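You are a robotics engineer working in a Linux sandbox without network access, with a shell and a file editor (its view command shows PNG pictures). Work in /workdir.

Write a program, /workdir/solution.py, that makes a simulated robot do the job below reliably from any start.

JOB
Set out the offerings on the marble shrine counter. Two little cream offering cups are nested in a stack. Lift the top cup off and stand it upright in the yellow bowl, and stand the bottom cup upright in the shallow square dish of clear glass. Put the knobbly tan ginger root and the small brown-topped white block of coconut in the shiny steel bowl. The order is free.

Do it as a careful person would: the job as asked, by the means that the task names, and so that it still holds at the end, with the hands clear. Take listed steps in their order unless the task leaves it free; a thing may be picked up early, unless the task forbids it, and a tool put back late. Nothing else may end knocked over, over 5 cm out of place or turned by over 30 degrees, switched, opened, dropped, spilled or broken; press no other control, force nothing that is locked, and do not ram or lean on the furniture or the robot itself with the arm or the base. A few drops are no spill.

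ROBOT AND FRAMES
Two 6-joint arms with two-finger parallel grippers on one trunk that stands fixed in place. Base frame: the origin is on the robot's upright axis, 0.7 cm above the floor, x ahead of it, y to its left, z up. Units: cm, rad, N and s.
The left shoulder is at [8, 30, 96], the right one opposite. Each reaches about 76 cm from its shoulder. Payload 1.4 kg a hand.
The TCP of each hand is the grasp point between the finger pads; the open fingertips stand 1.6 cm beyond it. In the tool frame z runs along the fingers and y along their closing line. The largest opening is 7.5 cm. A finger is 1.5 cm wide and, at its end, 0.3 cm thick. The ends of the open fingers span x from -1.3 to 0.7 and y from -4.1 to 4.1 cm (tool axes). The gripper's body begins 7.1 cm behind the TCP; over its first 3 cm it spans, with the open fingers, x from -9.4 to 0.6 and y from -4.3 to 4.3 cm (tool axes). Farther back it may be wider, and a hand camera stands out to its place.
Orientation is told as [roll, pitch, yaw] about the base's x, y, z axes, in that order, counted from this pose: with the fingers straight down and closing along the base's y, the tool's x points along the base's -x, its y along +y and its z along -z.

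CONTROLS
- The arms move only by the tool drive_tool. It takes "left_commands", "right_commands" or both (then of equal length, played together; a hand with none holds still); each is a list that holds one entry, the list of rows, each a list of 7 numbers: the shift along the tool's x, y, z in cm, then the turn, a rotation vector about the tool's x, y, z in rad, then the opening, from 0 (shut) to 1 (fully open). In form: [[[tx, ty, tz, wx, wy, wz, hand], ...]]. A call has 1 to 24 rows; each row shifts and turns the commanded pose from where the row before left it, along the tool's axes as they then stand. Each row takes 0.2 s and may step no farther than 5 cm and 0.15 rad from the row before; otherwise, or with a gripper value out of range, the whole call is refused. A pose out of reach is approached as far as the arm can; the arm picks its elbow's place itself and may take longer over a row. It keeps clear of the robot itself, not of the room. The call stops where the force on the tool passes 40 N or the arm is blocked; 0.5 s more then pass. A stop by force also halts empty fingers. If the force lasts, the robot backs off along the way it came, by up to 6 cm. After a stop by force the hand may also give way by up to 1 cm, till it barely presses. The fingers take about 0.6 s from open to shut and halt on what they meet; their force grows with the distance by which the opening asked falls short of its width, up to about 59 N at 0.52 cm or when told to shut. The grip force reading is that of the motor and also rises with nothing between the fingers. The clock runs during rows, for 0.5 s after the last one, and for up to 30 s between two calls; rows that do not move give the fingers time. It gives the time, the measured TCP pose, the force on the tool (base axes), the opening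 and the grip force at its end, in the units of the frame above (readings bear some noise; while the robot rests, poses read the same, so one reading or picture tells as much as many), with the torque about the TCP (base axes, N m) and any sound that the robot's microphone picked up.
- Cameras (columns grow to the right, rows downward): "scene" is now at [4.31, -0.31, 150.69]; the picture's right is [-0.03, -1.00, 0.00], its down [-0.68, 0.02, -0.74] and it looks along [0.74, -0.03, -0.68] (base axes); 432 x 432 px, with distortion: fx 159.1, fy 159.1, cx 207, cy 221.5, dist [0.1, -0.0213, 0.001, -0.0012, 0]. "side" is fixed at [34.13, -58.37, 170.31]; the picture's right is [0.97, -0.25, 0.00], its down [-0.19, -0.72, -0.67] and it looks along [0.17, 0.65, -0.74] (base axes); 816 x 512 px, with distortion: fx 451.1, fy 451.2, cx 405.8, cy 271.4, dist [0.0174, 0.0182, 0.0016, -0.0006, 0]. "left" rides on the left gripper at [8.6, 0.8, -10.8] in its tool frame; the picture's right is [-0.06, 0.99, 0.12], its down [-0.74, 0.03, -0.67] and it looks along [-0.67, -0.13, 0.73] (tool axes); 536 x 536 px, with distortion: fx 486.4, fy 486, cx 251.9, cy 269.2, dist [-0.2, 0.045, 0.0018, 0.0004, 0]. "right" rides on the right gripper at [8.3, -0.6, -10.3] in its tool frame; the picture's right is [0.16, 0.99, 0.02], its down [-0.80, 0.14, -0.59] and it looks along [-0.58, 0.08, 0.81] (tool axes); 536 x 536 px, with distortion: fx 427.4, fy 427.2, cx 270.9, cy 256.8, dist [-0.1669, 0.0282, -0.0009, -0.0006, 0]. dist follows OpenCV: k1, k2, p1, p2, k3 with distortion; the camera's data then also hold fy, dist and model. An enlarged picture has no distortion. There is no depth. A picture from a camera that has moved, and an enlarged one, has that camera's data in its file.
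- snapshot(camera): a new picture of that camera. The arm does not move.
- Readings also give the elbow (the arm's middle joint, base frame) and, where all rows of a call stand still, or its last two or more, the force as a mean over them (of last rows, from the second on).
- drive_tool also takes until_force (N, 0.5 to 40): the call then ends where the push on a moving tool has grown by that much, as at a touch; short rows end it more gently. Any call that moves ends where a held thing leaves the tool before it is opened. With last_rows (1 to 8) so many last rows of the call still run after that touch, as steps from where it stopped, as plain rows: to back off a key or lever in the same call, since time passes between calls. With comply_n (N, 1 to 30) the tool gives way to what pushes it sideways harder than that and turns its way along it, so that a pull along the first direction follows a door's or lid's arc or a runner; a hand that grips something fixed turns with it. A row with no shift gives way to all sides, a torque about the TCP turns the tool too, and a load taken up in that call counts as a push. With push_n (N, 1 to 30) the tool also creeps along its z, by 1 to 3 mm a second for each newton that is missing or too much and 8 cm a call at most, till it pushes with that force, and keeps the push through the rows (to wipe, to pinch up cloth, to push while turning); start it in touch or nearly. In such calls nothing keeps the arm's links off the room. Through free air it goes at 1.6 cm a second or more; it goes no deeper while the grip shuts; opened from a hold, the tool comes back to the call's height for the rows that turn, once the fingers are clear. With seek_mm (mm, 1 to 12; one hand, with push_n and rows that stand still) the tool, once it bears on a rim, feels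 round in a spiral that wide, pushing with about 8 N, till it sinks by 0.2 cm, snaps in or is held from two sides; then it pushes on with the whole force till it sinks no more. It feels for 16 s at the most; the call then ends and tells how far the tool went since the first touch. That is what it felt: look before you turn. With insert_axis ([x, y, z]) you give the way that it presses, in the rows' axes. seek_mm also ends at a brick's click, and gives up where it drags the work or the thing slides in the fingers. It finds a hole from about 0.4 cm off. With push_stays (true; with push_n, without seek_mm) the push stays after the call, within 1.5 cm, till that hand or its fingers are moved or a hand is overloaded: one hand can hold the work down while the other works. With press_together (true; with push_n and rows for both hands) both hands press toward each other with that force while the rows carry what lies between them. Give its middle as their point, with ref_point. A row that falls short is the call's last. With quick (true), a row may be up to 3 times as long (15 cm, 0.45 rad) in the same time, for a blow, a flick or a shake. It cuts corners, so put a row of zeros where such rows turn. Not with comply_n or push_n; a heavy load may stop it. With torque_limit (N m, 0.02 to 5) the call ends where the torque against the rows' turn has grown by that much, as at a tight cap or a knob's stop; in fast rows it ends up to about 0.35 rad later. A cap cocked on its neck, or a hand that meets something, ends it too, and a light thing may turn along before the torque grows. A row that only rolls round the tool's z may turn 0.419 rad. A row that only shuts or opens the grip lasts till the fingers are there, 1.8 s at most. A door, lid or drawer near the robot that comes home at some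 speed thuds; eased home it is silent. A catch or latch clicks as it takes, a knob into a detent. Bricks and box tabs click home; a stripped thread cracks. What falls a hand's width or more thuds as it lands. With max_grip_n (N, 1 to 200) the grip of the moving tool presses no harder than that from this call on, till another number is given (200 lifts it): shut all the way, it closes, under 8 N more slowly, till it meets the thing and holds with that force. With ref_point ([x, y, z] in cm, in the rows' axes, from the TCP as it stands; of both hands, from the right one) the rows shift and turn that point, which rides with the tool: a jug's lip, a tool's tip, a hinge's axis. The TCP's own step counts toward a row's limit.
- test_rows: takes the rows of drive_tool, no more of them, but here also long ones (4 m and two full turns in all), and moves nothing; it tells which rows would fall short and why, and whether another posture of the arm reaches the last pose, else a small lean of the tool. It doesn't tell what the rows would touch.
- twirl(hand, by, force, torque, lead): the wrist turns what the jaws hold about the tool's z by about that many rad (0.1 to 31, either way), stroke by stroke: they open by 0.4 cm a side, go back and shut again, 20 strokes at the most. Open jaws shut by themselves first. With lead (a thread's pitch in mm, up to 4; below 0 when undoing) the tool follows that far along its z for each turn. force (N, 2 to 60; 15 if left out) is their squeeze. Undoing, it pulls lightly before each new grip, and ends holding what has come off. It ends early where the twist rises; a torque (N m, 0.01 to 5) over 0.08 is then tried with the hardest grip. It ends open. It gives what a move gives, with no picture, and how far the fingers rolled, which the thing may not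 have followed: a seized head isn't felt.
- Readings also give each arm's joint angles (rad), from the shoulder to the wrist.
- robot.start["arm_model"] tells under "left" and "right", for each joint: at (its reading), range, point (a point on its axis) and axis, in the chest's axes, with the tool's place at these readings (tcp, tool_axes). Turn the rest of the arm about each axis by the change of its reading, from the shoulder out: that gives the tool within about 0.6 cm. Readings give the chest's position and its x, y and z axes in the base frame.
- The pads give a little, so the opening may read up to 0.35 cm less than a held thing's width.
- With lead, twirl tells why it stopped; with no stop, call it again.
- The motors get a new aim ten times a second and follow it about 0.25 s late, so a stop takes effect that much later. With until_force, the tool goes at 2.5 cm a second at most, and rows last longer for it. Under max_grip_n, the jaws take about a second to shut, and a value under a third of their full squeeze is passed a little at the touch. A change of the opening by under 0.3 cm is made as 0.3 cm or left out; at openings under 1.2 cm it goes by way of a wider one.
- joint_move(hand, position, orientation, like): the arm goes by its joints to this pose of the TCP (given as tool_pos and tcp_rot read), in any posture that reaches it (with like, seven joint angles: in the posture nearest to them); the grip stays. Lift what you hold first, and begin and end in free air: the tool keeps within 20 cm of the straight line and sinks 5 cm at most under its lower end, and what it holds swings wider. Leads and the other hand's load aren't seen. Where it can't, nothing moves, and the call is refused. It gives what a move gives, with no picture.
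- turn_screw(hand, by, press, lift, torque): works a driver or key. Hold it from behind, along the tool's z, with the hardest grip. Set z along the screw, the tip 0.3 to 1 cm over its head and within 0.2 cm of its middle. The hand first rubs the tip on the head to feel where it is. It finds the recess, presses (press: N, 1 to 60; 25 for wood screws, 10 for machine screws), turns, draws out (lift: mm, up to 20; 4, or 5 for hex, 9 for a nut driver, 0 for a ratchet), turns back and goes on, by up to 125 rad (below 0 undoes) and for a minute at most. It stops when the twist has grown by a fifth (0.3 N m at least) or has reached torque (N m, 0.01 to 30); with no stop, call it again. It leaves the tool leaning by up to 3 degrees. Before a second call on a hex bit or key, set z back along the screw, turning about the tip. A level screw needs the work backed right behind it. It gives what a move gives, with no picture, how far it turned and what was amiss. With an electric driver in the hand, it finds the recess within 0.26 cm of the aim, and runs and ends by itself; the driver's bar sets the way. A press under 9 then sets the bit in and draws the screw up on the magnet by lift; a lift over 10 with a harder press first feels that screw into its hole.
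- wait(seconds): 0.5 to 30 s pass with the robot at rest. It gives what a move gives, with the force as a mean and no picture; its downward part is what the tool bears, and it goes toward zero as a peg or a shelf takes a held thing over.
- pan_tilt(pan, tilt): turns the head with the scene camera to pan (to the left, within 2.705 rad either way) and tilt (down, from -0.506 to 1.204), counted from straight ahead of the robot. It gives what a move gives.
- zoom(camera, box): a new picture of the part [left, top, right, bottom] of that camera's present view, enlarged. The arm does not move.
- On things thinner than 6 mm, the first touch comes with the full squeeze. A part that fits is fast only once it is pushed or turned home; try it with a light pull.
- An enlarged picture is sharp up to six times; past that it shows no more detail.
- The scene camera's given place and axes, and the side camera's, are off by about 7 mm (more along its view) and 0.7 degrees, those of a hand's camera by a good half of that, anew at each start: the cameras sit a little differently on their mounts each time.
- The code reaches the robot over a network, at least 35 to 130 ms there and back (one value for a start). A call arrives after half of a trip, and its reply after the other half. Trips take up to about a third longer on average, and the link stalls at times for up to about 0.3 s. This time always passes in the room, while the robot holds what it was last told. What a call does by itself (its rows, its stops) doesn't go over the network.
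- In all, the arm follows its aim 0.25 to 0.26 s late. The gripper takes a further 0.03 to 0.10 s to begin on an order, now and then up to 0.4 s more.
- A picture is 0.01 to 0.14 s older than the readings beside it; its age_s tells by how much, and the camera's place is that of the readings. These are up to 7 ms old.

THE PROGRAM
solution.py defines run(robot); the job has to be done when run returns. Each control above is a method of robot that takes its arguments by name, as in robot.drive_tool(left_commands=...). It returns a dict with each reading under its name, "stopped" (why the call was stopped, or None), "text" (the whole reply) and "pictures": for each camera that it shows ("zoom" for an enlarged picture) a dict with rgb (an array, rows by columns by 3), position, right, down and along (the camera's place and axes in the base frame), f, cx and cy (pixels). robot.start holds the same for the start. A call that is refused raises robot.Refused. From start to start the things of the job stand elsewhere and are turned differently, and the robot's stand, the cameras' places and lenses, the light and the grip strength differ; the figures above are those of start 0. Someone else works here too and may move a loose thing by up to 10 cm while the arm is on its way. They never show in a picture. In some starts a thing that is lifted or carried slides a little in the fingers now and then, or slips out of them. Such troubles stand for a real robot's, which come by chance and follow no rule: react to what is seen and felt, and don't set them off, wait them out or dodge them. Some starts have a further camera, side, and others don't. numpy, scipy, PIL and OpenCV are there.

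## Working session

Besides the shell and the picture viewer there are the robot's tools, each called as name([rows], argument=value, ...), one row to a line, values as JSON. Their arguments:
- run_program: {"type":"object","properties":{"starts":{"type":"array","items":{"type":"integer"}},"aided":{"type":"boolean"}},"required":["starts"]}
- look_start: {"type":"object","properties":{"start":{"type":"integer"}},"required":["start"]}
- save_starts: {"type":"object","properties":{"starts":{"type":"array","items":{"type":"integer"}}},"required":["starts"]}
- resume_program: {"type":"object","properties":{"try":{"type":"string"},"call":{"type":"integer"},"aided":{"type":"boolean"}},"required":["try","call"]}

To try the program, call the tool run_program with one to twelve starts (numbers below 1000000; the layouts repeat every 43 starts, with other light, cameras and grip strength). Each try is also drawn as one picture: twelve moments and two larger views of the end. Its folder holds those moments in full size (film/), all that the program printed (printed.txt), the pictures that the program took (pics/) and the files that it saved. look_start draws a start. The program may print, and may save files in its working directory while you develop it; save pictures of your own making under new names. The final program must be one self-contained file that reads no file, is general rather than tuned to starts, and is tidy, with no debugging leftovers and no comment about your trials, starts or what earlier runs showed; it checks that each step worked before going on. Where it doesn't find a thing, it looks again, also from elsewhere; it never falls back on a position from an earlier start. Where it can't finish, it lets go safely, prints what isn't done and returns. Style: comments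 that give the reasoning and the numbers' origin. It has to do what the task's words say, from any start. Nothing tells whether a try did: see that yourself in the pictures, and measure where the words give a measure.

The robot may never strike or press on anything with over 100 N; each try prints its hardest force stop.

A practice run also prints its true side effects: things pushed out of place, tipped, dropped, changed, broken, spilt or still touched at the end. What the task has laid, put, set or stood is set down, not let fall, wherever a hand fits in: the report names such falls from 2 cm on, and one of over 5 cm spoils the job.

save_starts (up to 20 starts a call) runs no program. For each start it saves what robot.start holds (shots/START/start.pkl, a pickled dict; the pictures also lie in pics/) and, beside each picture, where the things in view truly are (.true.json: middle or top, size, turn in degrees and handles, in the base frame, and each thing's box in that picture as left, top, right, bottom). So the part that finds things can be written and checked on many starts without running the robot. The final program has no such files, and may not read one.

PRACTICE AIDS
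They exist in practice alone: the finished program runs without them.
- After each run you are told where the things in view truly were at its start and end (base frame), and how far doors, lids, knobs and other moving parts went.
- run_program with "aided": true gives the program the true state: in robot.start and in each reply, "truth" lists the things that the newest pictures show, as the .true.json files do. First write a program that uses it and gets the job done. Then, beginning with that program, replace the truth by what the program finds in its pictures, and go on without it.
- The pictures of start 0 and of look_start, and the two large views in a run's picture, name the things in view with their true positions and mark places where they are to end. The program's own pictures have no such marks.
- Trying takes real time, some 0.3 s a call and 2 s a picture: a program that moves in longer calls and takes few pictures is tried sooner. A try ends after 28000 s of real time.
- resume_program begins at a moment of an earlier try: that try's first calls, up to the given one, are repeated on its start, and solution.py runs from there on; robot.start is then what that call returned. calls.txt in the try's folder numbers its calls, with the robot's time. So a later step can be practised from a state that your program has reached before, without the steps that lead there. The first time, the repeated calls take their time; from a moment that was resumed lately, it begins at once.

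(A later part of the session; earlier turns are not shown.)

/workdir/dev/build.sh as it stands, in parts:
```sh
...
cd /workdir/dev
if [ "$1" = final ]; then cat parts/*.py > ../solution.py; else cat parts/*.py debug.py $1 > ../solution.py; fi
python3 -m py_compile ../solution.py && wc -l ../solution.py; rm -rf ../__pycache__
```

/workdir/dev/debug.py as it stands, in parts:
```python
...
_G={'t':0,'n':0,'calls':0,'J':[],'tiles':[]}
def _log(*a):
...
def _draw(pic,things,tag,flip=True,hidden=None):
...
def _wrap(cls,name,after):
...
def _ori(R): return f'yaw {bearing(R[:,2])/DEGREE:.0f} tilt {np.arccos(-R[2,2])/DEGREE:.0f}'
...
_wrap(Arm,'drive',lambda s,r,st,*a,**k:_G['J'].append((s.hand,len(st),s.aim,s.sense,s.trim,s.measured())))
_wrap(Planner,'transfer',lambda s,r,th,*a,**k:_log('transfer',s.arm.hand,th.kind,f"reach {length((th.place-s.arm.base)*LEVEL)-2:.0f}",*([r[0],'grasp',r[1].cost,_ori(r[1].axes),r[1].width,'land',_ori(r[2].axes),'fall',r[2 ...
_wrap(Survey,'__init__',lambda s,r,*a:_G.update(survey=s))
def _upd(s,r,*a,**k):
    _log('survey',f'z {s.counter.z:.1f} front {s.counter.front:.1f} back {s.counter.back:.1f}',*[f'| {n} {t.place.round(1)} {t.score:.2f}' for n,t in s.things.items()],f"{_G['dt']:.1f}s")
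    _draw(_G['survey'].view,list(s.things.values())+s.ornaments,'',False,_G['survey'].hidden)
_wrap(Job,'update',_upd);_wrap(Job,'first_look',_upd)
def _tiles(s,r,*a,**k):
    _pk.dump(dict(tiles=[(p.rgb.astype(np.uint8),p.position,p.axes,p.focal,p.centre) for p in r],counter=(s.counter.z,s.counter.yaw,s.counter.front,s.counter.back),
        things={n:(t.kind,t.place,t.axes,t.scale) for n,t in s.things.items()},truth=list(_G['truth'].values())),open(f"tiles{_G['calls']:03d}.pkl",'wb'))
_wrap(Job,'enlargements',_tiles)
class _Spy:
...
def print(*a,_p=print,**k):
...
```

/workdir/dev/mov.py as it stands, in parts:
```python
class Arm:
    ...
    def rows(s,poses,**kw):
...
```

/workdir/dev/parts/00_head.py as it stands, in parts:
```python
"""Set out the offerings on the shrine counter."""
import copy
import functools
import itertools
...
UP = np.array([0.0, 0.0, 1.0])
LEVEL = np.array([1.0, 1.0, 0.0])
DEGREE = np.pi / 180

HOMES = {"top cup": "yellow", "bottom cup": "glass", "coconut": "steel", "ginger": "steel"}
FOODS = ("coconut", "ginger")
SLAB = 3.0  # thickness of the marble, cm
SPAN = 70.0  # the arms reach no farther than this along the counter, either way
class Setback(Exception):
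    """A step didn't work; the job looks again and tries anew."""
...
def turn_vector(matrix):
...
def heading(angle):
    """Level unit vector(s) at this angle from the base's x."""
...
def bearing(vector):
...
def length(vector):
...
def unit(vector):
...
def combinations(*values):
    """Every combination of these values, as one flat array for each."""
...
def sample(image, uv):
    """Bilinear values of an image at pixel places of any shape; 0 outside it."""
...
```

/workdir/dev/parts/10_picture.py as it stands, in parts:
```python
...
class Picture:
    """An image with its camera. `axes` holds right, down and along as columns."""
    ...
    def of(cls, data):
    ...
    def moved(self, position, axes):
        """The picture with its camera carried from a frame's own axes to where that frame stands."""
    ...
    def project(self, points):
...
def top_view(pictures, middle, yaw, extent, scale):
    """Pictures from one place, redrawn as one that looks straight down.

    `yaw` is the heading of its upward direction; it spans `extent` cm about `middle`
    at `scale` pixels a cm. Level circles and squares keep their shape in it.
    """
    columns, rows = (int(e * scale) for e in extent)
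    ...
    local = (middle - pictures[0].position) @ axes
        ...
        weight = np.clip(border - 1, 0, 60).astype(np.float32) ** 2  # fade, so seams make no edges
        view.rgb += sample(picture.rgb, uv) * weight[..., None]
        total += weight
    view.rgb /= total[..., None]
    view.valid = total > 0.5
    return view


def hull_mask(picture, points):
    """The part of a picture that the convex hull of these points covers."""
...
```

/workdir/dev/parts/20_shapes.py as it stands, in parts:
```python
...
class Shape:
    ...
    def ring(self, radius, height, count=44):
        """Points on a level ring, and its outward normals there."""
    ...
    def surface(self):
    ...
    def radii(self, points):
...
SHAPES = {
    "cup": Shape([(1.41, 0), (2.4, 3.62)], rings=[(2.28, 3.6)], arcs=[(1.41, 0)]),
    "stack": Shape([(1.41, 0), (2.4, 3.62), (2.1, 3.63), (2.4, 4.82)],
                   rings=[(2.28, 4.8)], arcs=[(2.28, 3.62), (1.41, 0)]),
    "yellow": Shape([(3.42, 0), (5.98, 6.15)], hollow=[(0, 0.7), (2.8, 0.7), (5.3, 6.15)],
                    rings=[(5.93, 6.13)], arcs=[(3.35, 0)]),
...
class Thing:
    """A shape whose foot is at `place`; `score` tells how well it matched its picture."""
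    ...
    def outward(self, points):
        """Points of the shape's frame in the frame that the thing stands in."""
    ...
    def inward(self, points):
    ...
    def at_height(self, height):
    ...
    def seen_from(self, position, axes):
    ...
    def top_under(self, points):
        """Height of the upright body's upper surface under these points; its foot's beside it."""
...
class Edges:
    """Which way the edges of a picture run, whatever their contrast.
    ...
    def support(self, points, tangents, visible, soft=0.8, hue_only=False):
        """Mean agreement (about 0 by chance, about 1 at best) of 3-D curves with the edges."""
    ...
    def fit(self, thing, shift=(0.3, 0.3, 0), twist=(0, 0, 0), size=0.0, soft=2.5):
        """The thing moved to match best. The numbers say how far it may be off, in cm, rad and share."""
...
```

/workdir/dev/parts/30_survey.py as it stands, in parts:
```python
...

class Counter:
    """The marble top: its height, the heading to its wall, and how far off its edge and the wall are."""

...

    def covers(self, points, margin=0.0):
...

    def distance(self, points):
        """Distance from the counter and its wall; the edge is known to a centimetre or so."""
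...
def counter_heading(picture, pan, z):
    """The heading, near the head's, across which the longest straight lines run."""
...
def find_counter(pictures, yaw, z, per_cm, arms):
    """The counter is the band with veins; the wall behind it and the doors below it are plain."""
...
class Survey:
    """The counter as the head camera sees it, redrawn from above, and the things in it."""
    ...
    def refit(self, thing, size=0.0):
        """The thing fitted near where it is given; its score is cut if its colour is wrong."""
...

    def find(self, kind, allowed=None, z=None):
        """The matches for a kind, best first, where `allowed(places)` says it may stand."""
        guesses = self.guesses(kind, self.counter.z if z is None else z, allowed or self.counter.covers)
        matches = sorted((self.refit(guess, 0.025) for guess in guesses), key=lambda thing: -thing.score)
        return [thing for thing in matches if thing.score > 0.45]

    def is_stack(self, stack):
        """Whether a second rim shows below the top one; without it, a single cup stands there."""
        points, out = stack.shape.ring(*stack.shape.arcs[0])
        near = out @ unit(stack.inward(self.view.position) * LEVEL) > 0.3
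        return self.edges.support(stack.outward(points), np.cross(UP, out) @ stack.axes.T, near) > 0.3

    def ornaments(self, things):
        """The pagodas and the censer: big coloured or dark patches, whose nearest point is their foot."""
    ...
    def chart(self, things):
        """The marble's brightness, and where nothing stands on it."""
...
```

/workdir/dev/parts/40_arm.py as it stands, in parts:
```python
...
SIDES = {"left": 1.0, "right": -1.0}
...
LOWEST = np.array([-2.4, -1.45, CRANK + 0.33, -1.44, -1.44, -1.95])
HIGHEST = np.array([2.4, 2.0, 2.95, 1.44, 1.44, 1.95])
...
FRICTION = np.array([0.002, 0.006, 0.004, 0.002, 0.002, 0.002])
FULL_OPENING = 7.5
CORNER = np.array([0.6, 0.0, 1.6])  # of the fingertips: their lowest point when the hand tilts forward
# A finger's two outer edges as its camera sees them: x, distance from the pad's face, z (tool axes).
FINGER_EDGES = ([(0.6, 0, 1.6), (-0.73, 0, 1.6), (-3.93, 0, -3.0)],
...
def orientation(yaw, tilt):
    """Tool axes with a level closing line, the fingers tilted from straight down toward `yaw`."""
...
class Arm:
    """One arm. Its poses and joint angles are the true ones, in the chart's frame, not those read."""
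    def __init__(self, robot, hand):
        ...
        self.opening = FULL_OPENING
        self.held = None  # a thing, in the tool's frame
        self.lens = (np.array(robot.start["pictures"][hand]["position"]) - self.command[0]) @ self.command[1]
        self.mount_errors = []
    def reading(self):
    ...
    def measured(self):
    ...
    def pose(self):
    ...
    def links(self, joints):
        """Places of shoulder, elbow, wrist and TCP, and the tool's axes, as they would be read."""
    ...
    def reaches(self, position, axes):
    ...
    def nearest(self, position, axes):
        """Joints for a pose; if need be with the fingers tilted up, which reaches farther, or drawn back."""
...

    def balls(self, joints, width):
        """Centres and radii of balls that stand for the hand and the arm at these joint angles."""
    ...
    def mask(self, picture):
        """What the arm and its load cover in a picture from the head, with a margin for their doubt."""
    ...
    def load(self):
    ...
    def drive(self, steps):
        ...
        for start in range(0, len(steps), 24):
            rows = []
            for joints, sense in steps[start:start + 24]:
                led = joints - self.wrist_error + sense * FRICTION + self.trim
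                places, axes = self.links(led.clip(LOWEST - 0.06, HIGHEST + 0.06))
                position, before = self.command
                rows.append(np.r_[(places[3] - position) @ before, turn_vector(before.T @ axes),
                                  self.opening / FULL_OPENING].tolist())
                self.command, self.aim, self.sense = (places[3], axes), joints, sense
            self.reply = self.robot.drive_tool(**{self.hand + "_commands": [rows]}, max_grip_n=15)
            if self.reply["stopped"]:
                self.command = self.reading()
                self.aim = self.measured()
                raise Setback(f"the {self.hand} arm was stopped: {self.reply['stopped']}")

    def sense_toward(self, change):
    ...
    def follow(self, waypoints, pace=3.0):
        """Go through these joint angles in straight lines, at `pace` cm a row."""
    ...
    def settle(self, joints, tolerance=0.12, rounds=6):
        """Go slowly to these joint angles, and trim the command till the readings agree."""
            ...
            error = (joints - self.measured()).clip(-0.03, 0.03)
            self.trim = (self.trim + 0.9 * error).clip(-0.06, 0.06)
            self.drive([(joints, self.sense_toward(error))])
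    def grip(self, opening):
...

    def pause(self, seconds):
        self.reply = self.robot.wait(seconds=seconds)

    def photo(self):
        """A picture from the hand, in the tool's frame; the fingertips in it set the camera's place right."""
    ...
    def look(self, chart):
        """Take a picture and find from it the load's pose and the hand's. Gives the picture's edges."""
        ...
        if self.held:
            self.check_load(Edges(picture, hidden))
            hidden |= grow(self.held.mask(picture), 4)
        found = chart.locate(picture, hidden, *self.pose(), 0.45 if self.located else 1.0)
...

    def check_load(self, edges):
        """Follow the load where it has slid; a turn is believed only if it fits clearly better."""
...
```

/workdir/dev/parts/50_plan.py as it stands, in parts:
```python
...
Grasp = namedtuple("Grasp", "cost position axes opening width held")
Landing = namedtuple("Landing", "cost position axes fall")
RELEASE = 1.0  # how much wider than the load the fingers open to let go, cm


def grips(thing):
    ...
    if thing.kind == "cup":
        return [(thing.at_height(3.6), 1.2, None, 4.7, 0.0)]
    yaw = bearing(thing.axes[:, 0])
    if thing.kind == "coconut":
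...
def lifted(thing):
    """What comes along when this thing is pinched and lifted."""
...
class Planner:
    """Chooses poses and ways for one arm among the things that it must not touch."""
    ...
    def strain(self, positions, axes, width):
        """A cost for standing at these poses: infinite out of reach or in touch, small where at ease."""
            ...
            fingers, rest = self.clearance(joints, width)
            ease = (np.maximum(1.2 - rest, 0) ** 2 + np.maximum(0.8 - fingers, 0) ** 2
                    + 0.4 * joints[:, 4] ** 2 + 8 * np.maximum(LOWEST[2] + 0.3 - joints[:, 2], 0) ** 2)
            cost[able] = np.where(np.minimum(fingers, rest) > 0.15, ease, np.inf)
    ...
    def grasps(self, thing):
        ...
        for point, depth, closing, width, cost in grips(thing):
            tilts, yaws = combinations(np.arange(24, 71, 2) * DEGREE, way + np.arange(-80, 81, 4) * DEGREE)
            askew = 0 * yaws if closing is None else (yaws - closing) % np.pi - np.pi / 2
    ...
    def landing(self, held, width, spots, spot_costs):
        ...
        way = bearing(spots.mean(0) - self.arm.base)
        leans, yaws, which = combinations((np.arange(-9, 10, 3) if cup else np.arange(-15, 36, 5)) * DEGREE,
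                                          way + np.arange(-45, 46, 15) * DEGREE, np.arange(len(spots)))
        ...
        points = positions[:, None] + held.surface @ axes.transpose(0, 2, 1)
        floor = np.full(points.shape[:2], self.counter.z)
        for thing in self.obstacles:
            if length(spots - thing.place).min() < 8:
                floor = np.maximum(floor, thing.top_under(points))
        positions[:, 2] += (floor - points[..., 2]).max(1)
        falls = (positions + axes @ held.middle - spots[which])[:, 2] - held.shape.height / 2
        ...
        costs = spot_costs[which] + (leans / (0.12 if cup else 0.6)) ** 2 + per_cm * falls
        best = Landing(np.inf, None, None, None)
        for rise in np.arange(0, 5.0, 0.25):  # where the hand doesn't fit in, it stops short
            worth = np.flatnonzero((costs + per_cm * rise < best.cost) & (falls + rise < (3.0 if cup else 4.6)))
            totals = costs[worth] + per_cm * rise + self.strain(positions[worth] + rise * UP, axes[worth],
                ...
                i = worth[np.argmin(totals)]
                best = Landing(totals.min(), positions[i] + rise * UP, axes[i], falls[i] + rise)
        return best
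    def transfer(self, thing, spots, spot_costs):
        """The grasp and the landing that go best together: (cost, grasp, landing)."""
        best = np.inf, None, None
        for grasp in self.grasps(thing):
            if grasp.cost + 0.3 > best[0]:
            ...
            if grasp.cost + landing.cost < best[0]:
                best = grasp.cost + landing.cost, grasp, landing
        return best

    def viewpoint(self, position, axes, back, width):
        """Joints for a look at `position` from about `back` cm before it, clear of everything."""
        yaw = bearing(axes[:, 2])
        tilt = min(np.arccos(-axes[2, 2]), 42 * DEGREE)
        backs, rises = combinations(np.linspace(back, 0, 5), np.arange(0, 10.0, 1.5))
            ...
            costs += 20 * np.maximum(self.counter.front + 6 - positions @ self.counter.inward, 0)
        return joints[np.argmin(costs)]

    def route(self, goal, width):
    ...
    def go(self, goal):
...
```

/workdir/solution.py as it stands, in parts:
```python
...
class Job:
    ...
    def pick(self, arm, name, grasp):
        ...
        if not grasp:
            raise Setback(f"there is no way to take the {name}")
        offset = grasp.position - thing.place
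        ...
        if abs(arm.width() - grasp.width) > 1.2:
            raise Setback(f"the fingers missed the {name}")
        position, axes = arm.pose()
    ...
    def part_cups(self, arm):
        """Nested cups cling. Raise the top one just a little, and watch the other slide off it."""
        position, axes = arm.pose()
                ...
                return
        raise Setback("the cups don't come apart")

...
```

View /workdir/dev/m.png

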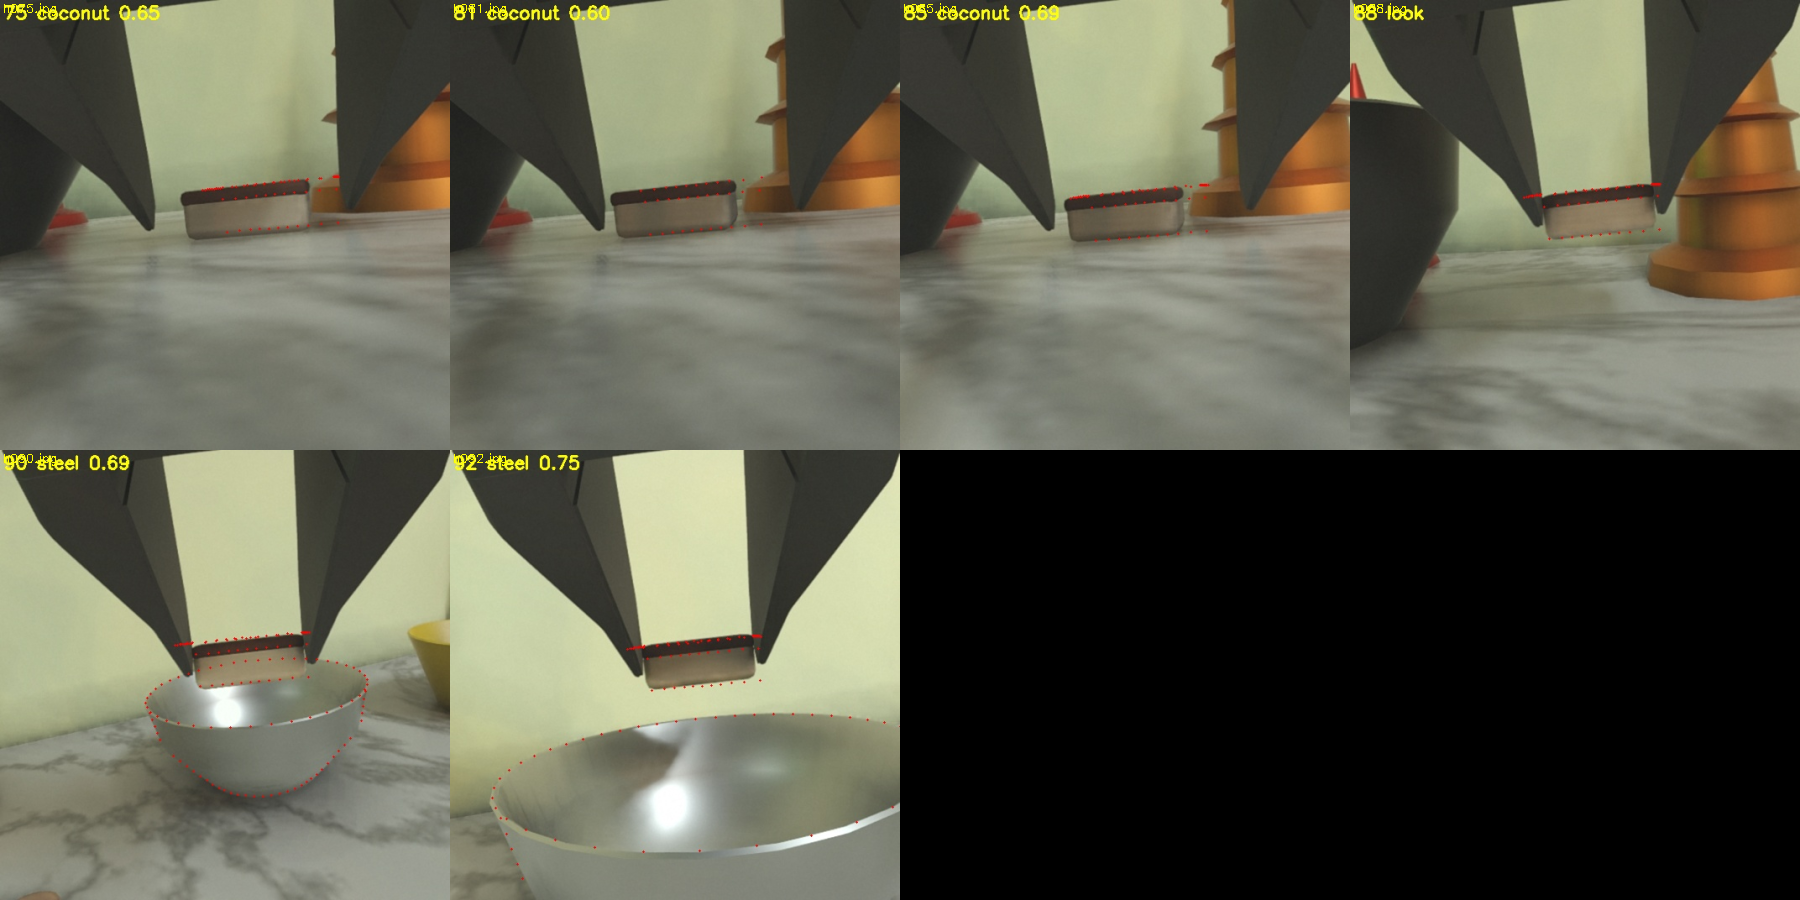

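```bash
cd /workdir/dev; cp -r parts old/parts_run010; python3 - <<'E'
import re
def sub(f,a,b):
    s=open(f).read(); assert s.count(a)==1,(f,a,s.count(a)); open(f,'w').write(s.replace(a,b))
sub('parts/00_head.py','''HOMES = {"top cup": "yellow", "bottom cup": "glass", "coconut": "steel", "ginger": "steel"}
FOODS = ("coconut", "ginger")
''','''VESSELS = {"yellow": "yellow bowl", "steel": "steel bowl", "glass": "glass dish"}
FOODS = ("ginger", "coconut")
# In the order of work: the ginger goes before the coconut, which fits into the room that is left.
HOMES = {"top cup": "yellow", "bottom cup": "glass", "ginger": "steel", "coconut": "steel"}
''')
sub('parts/10_picture.py','''        view.rgb += sample(picture.rgb, uv) * weight[..., None]
        total += weight
    view.rgb /= total[..., None]
    view.valid = total > 0.5
''','''        view.rgb += sample(picture.rgb, uv) * weight[..., None]
        view.valid &= sample(np.float32(~picture.valid), uv) == 0
        total += weight
    view.rgb /= total[..., None]
    view.valid &= total > 0.5
''')
sub('parts/30_survey.py','''    def find(self, kind, allowed=None, z=None):
        """The matches for a kind, best first, where `allowed(places)` says it may stand."""
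        guesses = self.guesses(kind, self.counter.z if z is None else z, allowed or self.counter.covers)
        matches = sorted((self.refit(guess, 0.025) for guess in guesses), key=lambda thing: -thing.score)
        return [thing for thing in matches if thing.score > 0.45]

    def is_stack(self, stack):
        """Whether a second rim shows below the top one; without it, a single cup stands there."""
        points, out = stack.shape.ring(*stack.shape.arcs[0])
        near = out @ unit(stack.inward(self.view.position) * LEVEL) > 0.3
        return self.edges.support(stack.outward(points), np.cross(UP, out) @ stack.axes.T, near) > 0.3
''','''    def matches(self, kind, z, allowed):
        fitted = (self.refit(guess, 0.025) for guess in self.guesses(kind, z, allowed))
        return [thing for thing in fitted if thing.score > MATCH]

    def find(self, kind, others=()):
        """The matches for a kind on the counter, where none of the others stands."""
        def free(places):
            gaps = [length((places - other.place) * LEVEL) - other.shape.radius for other in others]
            return self.counter.covers(places) & np.all(np.array(gaps) > 0.5, 0)

        return self.matches(kind, self.counter.z, free)

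    def find_in(self, kind, vessel):
        """The matches for a kind on the floor of a vessel, whose near wall hides a part of them."""
        shape, part = vessel.shape, copy.copy(self)
        mouth = hull_mask(self.view, vessel.outward(shape.ring(*shape.top[-2])[0]))
        part.hidden = self.hidden | vessel.mask(self.view) & ~mouth
        part.edges = Edges(self.view, part.hidden)
        return part.matches(kind, vessel.at_height(shape.floor)[2],
                            lambda places: shape.radii(vessel.inward(places)) < shape.top[1, 0])

    def shows(self, thing):
        """Whether enough of the thing's place is in view to tell that it is gone."""
        area = thing.mask(self.view)
        return (area & ~self.hidden).sum() > 0.75 * area.sum()
''')
sub('parts/30_survey.py','''class Counter:
''','''MATCH = 0.47  # least score of a thing; the best of many guesses on bare veins reaches about 0.4


class Counter:
''')
# arm
sub('parts/40_arm.py','''        self.held = None  # a thing, in the tool's frame
''','''        self.held, self.held_width = None, 0.0  # a thing in the tool's frame, and the opening it gives
''')
sub('parts/40_arm.py','''            rows = []
            for joints, sense in steps[start:start + 24]:
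                led = joints - self.wrist_error + sense * FRICTION + self.trim
                places, axes = self.links(led.clip(LOWEST - 0.06, HIGHEST + 0.06))
                position, before = self.command
                rows.append(np.r_[(places[3] - position) @ before, turn_vector(before.T @ axes),
                                  self.opening / FULL_OPENING].tolist())
                self.command, self.aim, self.sense = (places[3], axes), joints, sense
            self.reply = self.robot.drive_tool(**{self.hand + "_commands": [rows]}, max_grip_n=15)
            if self.reply["stopped"]:
                self.command = self.reading()
                self.aim = self.measured()
                raise Setback(f"the {self.hand} arm was stopped: {self.reply['stopped']}")
''','''            rows, (position, before) = [], self.command
            for joints, sense in steps[start:start + 24]:
                led = joints - self.wrist_error + sense * FRICTION + self.trim
                places, axes = self.links(led.clip(LOWEST - 0.06, HIGHEST + 0.06))
                rows.append(np.r_[(places[3] - position) @ before, turn_vector(before.T @ axes),
                                  self.opening / FULL_OPENING].tolist())
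                position, before = places[3], axes
            self.reply = self.robot.drive_tool(**{self.hand + "_commands": [rows]}, max_grip_n=SQUEEZE)
            self.command, self.aim, self.sense = (position, before), joints, sense
            if self.reply["stopped"]:  # the robot then takes the measured pose as the commanded one
                self.command, self.aim, self.trim = self.reading(), self.measured(), np.zeros(6)
            self.feel_load()
            if self.reply["stopped"]:
                raise Setback(f"the {self.hand} arm was stopped")

    def feel_load(self):
        """Fingers that have closed farther than on their load have lost it."""
        if self.held and self.width() < self.held_width - 1.0:
            self.held, self.opening = None, self.width()
            raise Setback(f"the load slipped out of the {self.hand} hand")
''')
sub('parts/40_arm.py','''FULL_OPENING = 7.5
''','''FULL_OPENING = 7.5
SQUEEZE = 30  # N, half of what the gripper can: firm, and harmless to china, root and dried nut
''')
sub('parts/40_arm.py','.clip(-0.06, 0.06)','.clip(-0.04, 0.04)')
sub('parts/40_arm.py','''        self.reply = self.robot.wait(seconds=seconds)
''','''        self.reply = self.robot.wait(seconds=seconds)
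        self.feel_load()
''')
sub('parts/40_arm.py','''            self.check_load(Edges(picture, hidden))
''','''            self.follow_load(Edges(picture.moved(*self.pose()), hidden))
''')
s=open('parts/40_arm.py').read()
s=s[:s.index('    def check_load')]+'''    def follow_load(self, edges):
        """See how far the load has slid in the fingers; its weight takes it downward."""
        slid = edges.fit(self.load(), shift=(0.1, 0.1, 0.3), soft=7)
        if slid.score > MATCH:
            self.held = slid.seen_from(*self.pose())


'''
open('parts/40_arm.py','w').write(s)
# plan
sub('parts/50_plan.py','''        return [(thing.at_height(3.6), 1.2, None, 4.7, 0.0)]
''','''        # The deeper the pinch, the farther the cup can slide in it; the higher, the farther the hand reaches.
        return [(thing.at_height(3.6), depth, None, 4.7, 1.7 - depth) for depth in (1.7, 1.25, 0.85)]
''')
sub('parts/50_plan.py','np.arange(24, 71, 2)','np.arange(14, 71, 2)')
sub('parts/50_plan.py','''            ease = (np.maximum(1.2 - rest, 0) ** 2 + np.maximum(0.8 - fingers, 0) ** 2
''','''            ease = (np.maximum(1.2 - rest, 0) ** 2 + 3 * np.maximum(0.8 - fingers, 0) ** 2
''')
sub('parts/50_plan.py','np.arange(-15, 36, 5)','np.arange(-24, 37, 6)')
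E
cat > parts/60_job.py <<'E'
# ------------------------------------------------------------------- the job

TRIES = 6  # for each thing: enough for a change of hands, a moved thing and a slip, twice over


class Scene:
    """What stands where on the counter, as the head camera last saw it."""

    def __init__(self, robot, arms):
        self.robot, self.arms = robot, arms
        self.wide = Picture.of(robot.snapshot(camera="scene")["pictures"]["scene"])
        # One picture gives no distances: the top is first taken to be as high as the shoulders,
        # and then moved along the sight lines till the two bowls come out at their size.
        z, eye = arms[0].base[2], self.wide.position[2]
        yaw = counter_heading(self.wide, bearing(self.wide.axes[:, 2]), z)
        self.counter = find_counter([self.wide], yaw, z, 3, arms)
        pictures = self.enlargements()
        survey = Survey(pictures, self.counter, arms)
        bowls = [max(found, key=lambda bowl: bowl.score) for found in map(survey.find, ("yellow", "steel")) if found]
        scale = np.mean([bowl.scale for bowl in bowls] or [1.0])
        self.counter = find_counter(pictures, yaw, eye - (eye - z) / scale, 8, arms)
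        # While the cups are nested, "top cup" stands for the stack and there is no "bottom cup".
        self.things = {kind: Thing(kind, self.counter.middle) for kind in (*VESSELS, *FOODS)}
        self.things["top cup"] = Thing("stack", self.counter.middle)
        self.missing = set(self.things)  # those whose place isn't known, or that are in a hand
        self.ornaments, self.chart = [], None
        self.review(pictures)

    def enlargements(self, middles=np.linspace(-0.8, 0.8, 5) * SPAN, reach=15):
        """Enlarged pictures of the stretches of the counter that lie within `reach` cm of these middles."""
        counter, pictures = self.counter, []
        for along in middles:
            corners = [counter.leftward * (along + aside) + counter.inward * depth + counter.z * UP
                       for aside in (-reach, reach) for depth in (counter.front - 6, counter.back + 8)]
            uv = self.wide.project(np.array(corners)).clip(0, self.wide.rgb.shape[1::-1])
            if np.ptp(uv, axis=0).min() > 12:
                box = np.r_[uv.min(0), uv.max(0)].astype(int).tolist()
                pictures.append(Picture.of(self.robot.zoom(camera="scene", box=box)["pictures"]["zoom"]))
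        return pictures

    def known(self, *but):
        return [thing for name, thing in self.things.items() if name not in (*but, *self.missing)]

    def is_home(self, name):
        if name not in self.things or name not in HOMES or {name, HOMES[name]} & self.missing:
            return False
        home = self.things[HOMES[name]]
        return home.shape.radii(home.inward(self.things[name].middle)) < home.shape.top[-2, 0] - 1

    def review(self, pictures=None):
        """Look over the whole counter, with the arms out of the way, and find everything anew."""
        survey = Survey(pictures or self.enlargements(), self.counter, self.arms)
        if "top cup" in self.missing and "bottom cup" in self.things:
            self.check_nesting(survey)
        for name in self.things:
            self.seek(survey, name)
        self.ornaments = survey.ornaments(self.known())
        self.chart = survey.chart(self.known())

    def glance(self, place):
        """Look past the arm at what stands about this place, for someone may have moved it."""
        survey = Survey(self.enlargements([place @ self.counter.leftward], 24), self.counter, self.arms)
        for name, thing in self.things.items():
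            if name not in self.missing and not self.is_home(name) and survey.shows(thing):
                self.seek(survey, name)
                if name in self.missing:
                    raise Setback(f"the {VESSELS.get(name, name)} is no longer where it was")

    def check_nesting(self, survey):
        """A top cup that is lost may have dropped back into the other."""
        cup = self.things["bottom cup"]
        stack = survey.refit(Thing("stack", cup.place, cup.axes, cup.scale))
        if stack.score > max(MATCH, survey.refit(cup).score):
            del self.things["bottom cup"]
            self.things["top cup"] = stack
            self.missing -= {"top cup", "bottom cup"}

    def seek(self, survey, name):
        """Look for a thing at its last place, and failing that, all over the counter and in the vessels."""
        last, home = self.things[name], self.is_home(name)
        found = [] if home or name in self.missing else [survey.refit(last)]
        if not found or found[0].score < MATCH:
            found += survey.find(last.kind, self.known(name) + self.ornaments)
            if name in HOMES and last.kind != "stack":
                taken = {HOMES[other] for other in HOMES if self.is_home(other)} - {HOMES[name]}
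                for vessel in [HOMES[name]] if home else VESSELS.keys() - taken - self.missing:
                    found += survey.find_in(last.kind, self.things[vessel])

        def merit(thing):  # a match where the thing was counts for more than a stray one
            return thing.score + 0.1 * (length(thing.place - last.place) < 2.5)

        best = max(found, key=merit, default=None)
        if home and name in FOODS and not (best and merit(best) > MATCH + 0.1):
            return  # let go inside the rim and not on the counter: the bowl's near wall hides it
        if best and merit(best) > MATCH:
            self.things[name] = best
            self.missing.discard(name)
        else:
            self.missing.add(name)

    def spots_in_home(self, name, arm):
        """Places for a thing on its vessel's floor, and what each costs."""
        home = self.things[HOMES[name]]
        way = bearing(home.place - arm.base)
        if name in FOODS:  # to one side, so that both lie on the floor; in a far bowl, on the near slope
            short, aside = combinations((-1.2, 0, 1.2, 2.4, 3.4), (-1.6, 0, 1.6))
            costs = 0.05 * short ** 2 + 1.2 * ((aside == 0) & (short < 2))
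        else:
            room = home.shape.top[1, 0] * home.scale - SHAPES["cup"].wall[0, 0]
            short, aside = combinations(np.array([-0.5, -0.25, 0, 0.25, 0.5, 0.7]) * room, [0.0])
            costs = 3 * (short / room) ** 2
        spots = (home.at_height(home.shape.floor) - short[:, None] * heading(way)
                 + aside[:, None] * heading(way + np.pi / 2))
        return spots, costs

    def free_spots(self, arms, near):
        """Bare places on the counter, in the head's view, that these arms reach well, and what each costs."""
        counter, obstacles = self.counter, self.known() + self.ornaments
        along, depth = combinations(np.arange(-SPAN, SPAN, 2.5), np.arange(counter.front + 6, counter.back - 6, 2.5))
        spots = along[:, None] * counter.leftward + depth[:, None] * counter.inward + counter.z * UP
        sight_lines = spots + np.linspace(0, 10, 4)[:, None, None] * unit(self.wide.position - spots)
        gaps = np.min([thing.distance(sight_lines) for thing in obstacles], (0, 1))
        costs = 0.01 * length(spots - near) + np.maximum(5.5 - gaps, 0) ** 2
        for arm in arms:
            axes = orientation(bearing(spots - arm.base), 42 * DEGREE)
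            costs += Planner(arm, counter, obstacles).strain(spots + 2.2 * UP, axes, FULL_OPENING).clip(0, 30)
            costs += (np.maximum(length(spots - arm.base) - 50, 0) / 6) ** 2
        best = np.argsort(costs)[:4]
        return spots[best], costs[best]


class Job:
    def __init__(self, robot):
        self.arms = [Arm(robot, hand) for hand in SIDES]
        self.troubles = Setback, robot.Refused
        for arm in self.arms:
            # The hands start below the top and near its edge: they come straight up, then fold.
            position, axes = arm.pose()
            raised = np.array([min(position[0], 37.5), position[1], max(position[2], 100.5)])
            arm.follow([arm.joints(raised, axes), arm.folded()])
        self.scene = Scene(robot, self.arms)

    def planner(self, arm, *but):
        return Planner(arm, self.scene.counter, self.scene.known(*but) + self.scene.ornaments)

    def confirm(self, arm, name, doubt=0.35):
        """Look from the hand: is the thing within about `doubt` cm of its place? If so, that is refined."""
        edges, thing = arm.look(self.scene.chart), self.scene.things[name]
        yaw = 0.08 if thing.kind in FOODS else 0.02 * thing.shape.square
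        seen = edges.fit(thing, shift=(doubt, doubt, 0.1), twist=(0, 0, yaw), soft=6)
        if seen.score < 0.33:
            return False
        too_high = (seen.place - thing.place) * UP  # it stands on the counter, so this is the hand's error
        arm.shift = arm.shift - too_high
        self.scene.things[name] = seen.moved(-too_high)
        return True

    def pick(self, arm, name, grasp, spots):
        """Take a thing up, with a grasp that suits the spots where it is to go."""
        scene = self.scene

        def sighted(doubt):
            if not self.confirm(arm, name, doubt):
                raise Setback(f"the {name} is no longer where it was")
            return scene.things[name]

        arm.opening = FULL_OPENING
        self.planner(arm).go_to_see(grasp.position + 7 * UP, grasp.axes, 7)
        sighted(0.35)
        scene.glance(grasp.position)
        thing = scene.things[name]
        _, grasp = self.planner(arm, name).transfer(thing, *spots)
        if not grasp:
            raise Setback(f"there is no way to take the {name}")
        offset = grasp.position - thing.place
        arm.opening = grasp.opening
        self.planner(arm).go(arm.nearest(grasp.position + 3.2 * UP, grasp.axes))
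        thing = sighted(0.25)
        for _ in range(3):
            arm.settle(arm.nearest(thing.place + offset, grasp.axes))
            # From down here the camera sees the flat foods edge-on, which tells little but their height.
            thing = sighted(0.05 if name in FOODS else 0.15)
            if length(thing.place + offset - arm.pose()[0]) < (0.25 if thing.kind == "stack" else 0.35):
                break
        if not arm.take(lifted(thing), grasp.width):
            raise Setback(f"the fingers missed the {name}")
        position, axes = arm.pose()
        scene.things[name] = lifted(thing)
        scene.missing.add(name)
        if thing.kind == "stack":
            scene.things["bottom cup"] = Thing("cup", thing.place, thing.axes, thing.scale)
            self.part_cups(arm)
        arm.follow([arm.nearest(position + rise * UP, axes) for rise in (2, 4.2)], pace=1.0)
        arm.look(scene.chart)

    def part_cups(self, arm):
        """Nested cups cling. Raise the top one just a little, and watch the other slide off it."""
        (position, axes), lower = arm.pose(), self.scene.things["bottom cup"]
        arm.settle(arm.nearest(position + 0.8 * UP, axes), 0.2, 3)
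        for _ in range(10):
            arm.pause(3.0)
            picture = arm.photo().moved(*arm.pose())
            edges = Edges(picture, ~picture.valid)
            standing, hanging = (edges.fit(cup, shift=(0.2, 0.2, 0.06), soft=4)
                                 for cup in (lower, lower.moved(arm.pose()[0] - position)))
            if standing.score > hanging.score + 0.05:
                return
        arm.settle(arm.nearest(position, axes), 0.2, 2)
        arm.release()
        raise Setback("the cups don't come apart")

    def landing(self, arm, spots):
        landing = self.planner(arm).landing(arm.held, arm.width(), *spots)
        if landing.position is None:
            raise Setback(f"the {arm.hand} hand can't set its load down there")
        return landing

    def bring_home(self, arm, name):
        """Carry the load over its vessel, checking from before it and from above that it is still there."""
        scene, home = self.scene, HOMES[name]
        last_seen = np.full(3, np.inf)
        for _ in range(4):
            landing, vessel = self.landing(arm, scene.spots_in_home(name, arm)), scene.things[home]
            self.planner(arm).go_to_see(landing.above + UP, landing.axes, 11)
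            seen = self.confirm(arm, home)
            if not seen:
                scene.glance(vessel.place)
            if not seen or length(scene.things[home].place - vessel.place) > 1.5:
                continue
            # From above, little of the vessel may be in view; then a second look from here decides.
            unmoved, last_seen = length(scene.things[home].place - last_seen) < 1, scene.things[home].place
            self.planner(arm).go(arm.nearest(landing.above, landing.axes))
            if self.confirm(arm, home, 0.25) or unmoved:
                return self.set_down(arm, name, self.landing(arm, scene.spots_in_home(name, arm)))
        raise Setback(f"the {VESSELS[home]} is no longer where it was")

    def put_on_counter(self, arm, name, spots):
        landing = self.landing(arm, spots)
        self.planner(arm).go(arm.nearest(landing.above + UP, landing.axes))
        arm.look(self.scene.chart)
        self.set_down(arm, name, self.landing(arm, spots))

    def set_down(self, arm, name, landing):
        """Lower the load and let go. The bowls are light and tip if pressed, so the hand stops just short."""
        short = 0.35 if name in FOODS else 0.05
        arm.settle(arm.nearest(landing.position + (short + 1.0) * UP, landing.axes), 0.2, 2)
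        arm.settle(arm.nearest(landing.position + short * UP, landing.axes), 0.3, 1)
        self.scene.things[name] = arm.load().moved(-(landing.fall + short) * UP)
        self.scene.missing.discard(name)
        arm.release()
        arm.follow([arm.nearest(place, landing.axes) for place in np.linspace(arm.pose()[0], landing.above, 3)[1:]], 1.2)

    def plan(self, name):
        """The arm and the grasp for a thing, and the spots on the counter if it has to change hands."""
        scene, thing = self.scene, self.scene.things[name]
        direct = [(*self.planner(arm, name).transfer(thing, *scene.spots_in_home(name, arm)), arm) for arm in self.arms]
        _, grasp, arm = min(direct, key=lambda plan: plan[0])
        if grasp:
            return arm, grasp, None
        first, second = (min(self.arms, key=lambda arm: length(end.place - arm.base))
                         for end in (thing, scene.things[HOMES[name]]))
        halt = scene.free_spots({first, second}, thing.place)
        _, grasp = self.planner(first, name).transfer(thing, *halt)
        if not grasp:
            raise Setback(f"there is no way to take the {name}")
        return first, grasp, halt

    def move(self, name):
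        arm, grasp, halt = self.plan(name)
        try:
            self.pick(arm, name, grasp, halt or self.scene.spots_in_home(name, arm))
            if halt:
                self.put_on_counter(arm, name, halt)
            else:
                self.bring_home(arm, name)
        except self.troubles as trouble:
            print(f"Moving the {name}: {trouble}.")
            self.back_off(arm, name)
        self.fold(arm)
        self.scene.review()

    def back_off(self, arm, name):
        """Leave a step that failed: set the load down on bare marble, and rise over all that is loose."""
        if arm.held:
            with contextlib.suppress(*self.troubles):
                self.put_on_counter(arm, name, self.scene.free_spots([arm], arm.pose()[0]))
        if arm.held:
            arm.release()
        position, axes = arm.pose()
        rise = max(self.scene.counter.z + 11 - position[2], 0)
        arm.follow([arm.nearest(position + share * rise * UP, axes) for share in (0.3, 0.6, 1)], 1.5)

    def fold(self, arm):
        self.planner(arm).go(arm.folded())
        arm.trim = np.zeros(6)

    def work(self):
        scene, tries = self.scene, dict.fromkeys(HOMES, 0)
        while True:
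            undone = [name for name in HOMES if not scene.is_home(name)]
            ready = [name for name in undone if name in scene.things and tries[name] < TRIES]
            if not ready:
                break
            name = min(ready, key=tries.get)
            tries[name] += 1
            try:
                if {name, HOMES[name]} & scene.missing:
                    scene.review()
                    tries[name] += 2
                else:
                    self.move(name)
            except self.troubles as trouble:
                print(f"Moving the {name}: {trouble}.")
        for name in undone:
            print(f"Not done: the {name} isn't seen in the {VESSELS[HOMES[name]]}.")


def run(robot):
    Job(robot).work()
E
python3 - <<'E'
def sub(f,a,b):
    s=open(f).read(); assert s.count(a)==1,(f,a,s.count(a)); open(f,'w').write(s.replace(a,b))
import os; os.chdir('/workdir/dev')
sub('parts/00_head.py','import copy\n','import contextlib\nimport copy\n')
sub('parts/50_plan.py','''Landing = namedtuple("Landing", "cost position axes fall")
RELEASE = 1.0  # how much wider than the load the fingers open to let go, cm
''','''Landing = namedtuple("Landing", "cost position axes fall above")  # above: where the load clears the rim
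''')
sub('parts/40_arm.py','''SQUEEZE =''','''RELEASE = 1.0  # how much wider than the load the fingers open to let go, cm
SQUEEZE =''')
sub('parts/40_arm.py','''    def pause(self''','''    def take(self, thing, width):
        """Shut the fingers on a thing of about this width; False, with the fingers open, if it isn't there."""
        opening = self.opening
        self.grip(0)
        if abs(self.width() - width) > 1.2:
            self.grip(opening)
            return False
        held = thing.seen_from(*self.pose())
        self.held, self.held_width = held.moved(held.middle * (0, -1, 0)), self.width()  # the pads centre it
        return True

    def release(self):
        self.held = None
        self.grip(self.width() + RELEASE)

    def pause(self''')
sub('parts/40_arm.py','''    def balls(self''','''    def folded(self):
        """Joints with the hand before the chest, clear of the counter and below the head's view of it."""
        side = SIDES[self.hand]
        return self.joints(np.array([23, 13 * side, 103]) + self.shift,
                           orientation(-45 * DEGREE * side, 60 * DEGREE)) + self.wrist_error

    def balls(self''')
sub('parts/50_plan.py','''        floor = np.full(points.shape[:2], self.counter.z)
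        for thing in self.obstacles:
            if length(spots - thing.place).min() < 8:
                floor = np.maximum(floor, thing.top_under(points))
''','''        floor, rim = np.full(points.shape[:2], self.counter.z), self.counter.z + 1
        for thing in self.obstacles:
            if length(spots - thing.place).min() < 8:
                floor, rim = np.maximum(floor, thing.top_under(points)), max(rim, thing.surface[:, 2].max())
        aboves = positions + (rim + 1.5 - points[..., 2].min(1))[:, None] * UP
''')
sub('parts/50_plan.py','Landing(np.inf, None, None, None)','Landing(np.inf, None, None, None, None)')
sub('parts/50_plan.py','axes[i], falls[i] + rise)','axes[i], falls[i] + rise, aboves[i])')
sub('parts/50_plan.py','(falls + rise < (3.0 if cup else 4.6))','(falls + rise < 4.5)')
sub('parts/50_plan.py','''        """The grasp and the landing that go best together: (cost, grasp, landing)."""
        best = np.inf, None, None
''','''        """The grasp that goes best with a landing on one of these spots: (cost, grasp)."""
        best = np.inf, None
''')
sub('parts/50_plan.py','landing.cost, grasp, landing','landing.cost, grasp')
sub('parts/50_plan.py','''    def viewpoint(self, position, axes, back, width):
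        """Joints for a look at `position` from about `back` cm before it, clear of everything."""
        yaw = bearing(axes[:, 2])
''','''    def go_to_see(self, position, axes, back):
        """Go for a look at `position` from about `back` cm before it, clear of everything."""
        yaw, width = bearing(axes[:, 2]), max(self.arm.opening, self.arm.width())
''')
sub('parts/50_plan.py','        return joints[np.argmin(costs)]\n','        self.go(joints[np.argmin(costs)])\n')
# debug
sub('debug.py','''_ori(r[1].axes),r[1].width,'land',_ori(r[2].axes),'fall',r[2].fall]''','''_ori(r[1].axes),r[1].width]''')
sub('debug.py','''_wrap(Job,'update',_upd);_wrap(Job,'first_look',_upd)''','''_wrap(Scene,'review',_upd);_wrap(Scene,'glance',lambda s,r,*a:_upd(s,r,tag='  glance'))
_wrap(Job,'landing',lambda s,r,*a:_log('  landing',r.cost,_ori(r.axes),'fall',r.fall,f"{_G['dt']:.1f}s"))''')
sub('debug.py','''def _upd(s,r,*a,**k):
    _log('survey',f'z {s.counter.z:.1f} front {s.counter.front:.1f} back {s.counter.back:.1f}',*[f'| {n} {t.place.round(1)} {t.score:.2f}' for n,t in s.things.items()],f"{_G['dt']:.1f}s")
    _draw(_G['survey'].view,list(s.things.values())+s.ornaments''','''def _upd(s,r,*a,tag='survey'):
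    _log(tag,*([f'z {s.counter.z:.1f} {s.counter.front:.0f}-{s.counter.back:.0f}'] if a else []),*[f'|{n[:3]} '+('MISSING' if n in s.missing else f'{t.place[0]:.1f},{t.place[1]:.1f} {t.score:.2f}'+'H'*int(s.is_home(n))) for n,t in s.things.items()],f"{_G['dt']:.1f}s")
    _draw(_G['survey'].view,s.known()+s.ornaments''')
sub('debug.py','''for n,t in s.things.items()},truth''','''for n,t in getattr(s,'things',{}).items()},truth''')
sub('debug.py',"_wrap(Job,'enlargements',_tiles)","_wrap(Scene,'enlargements',_tiles)")
E
sh build.sh
```

```text
1518 ../solution.py
```

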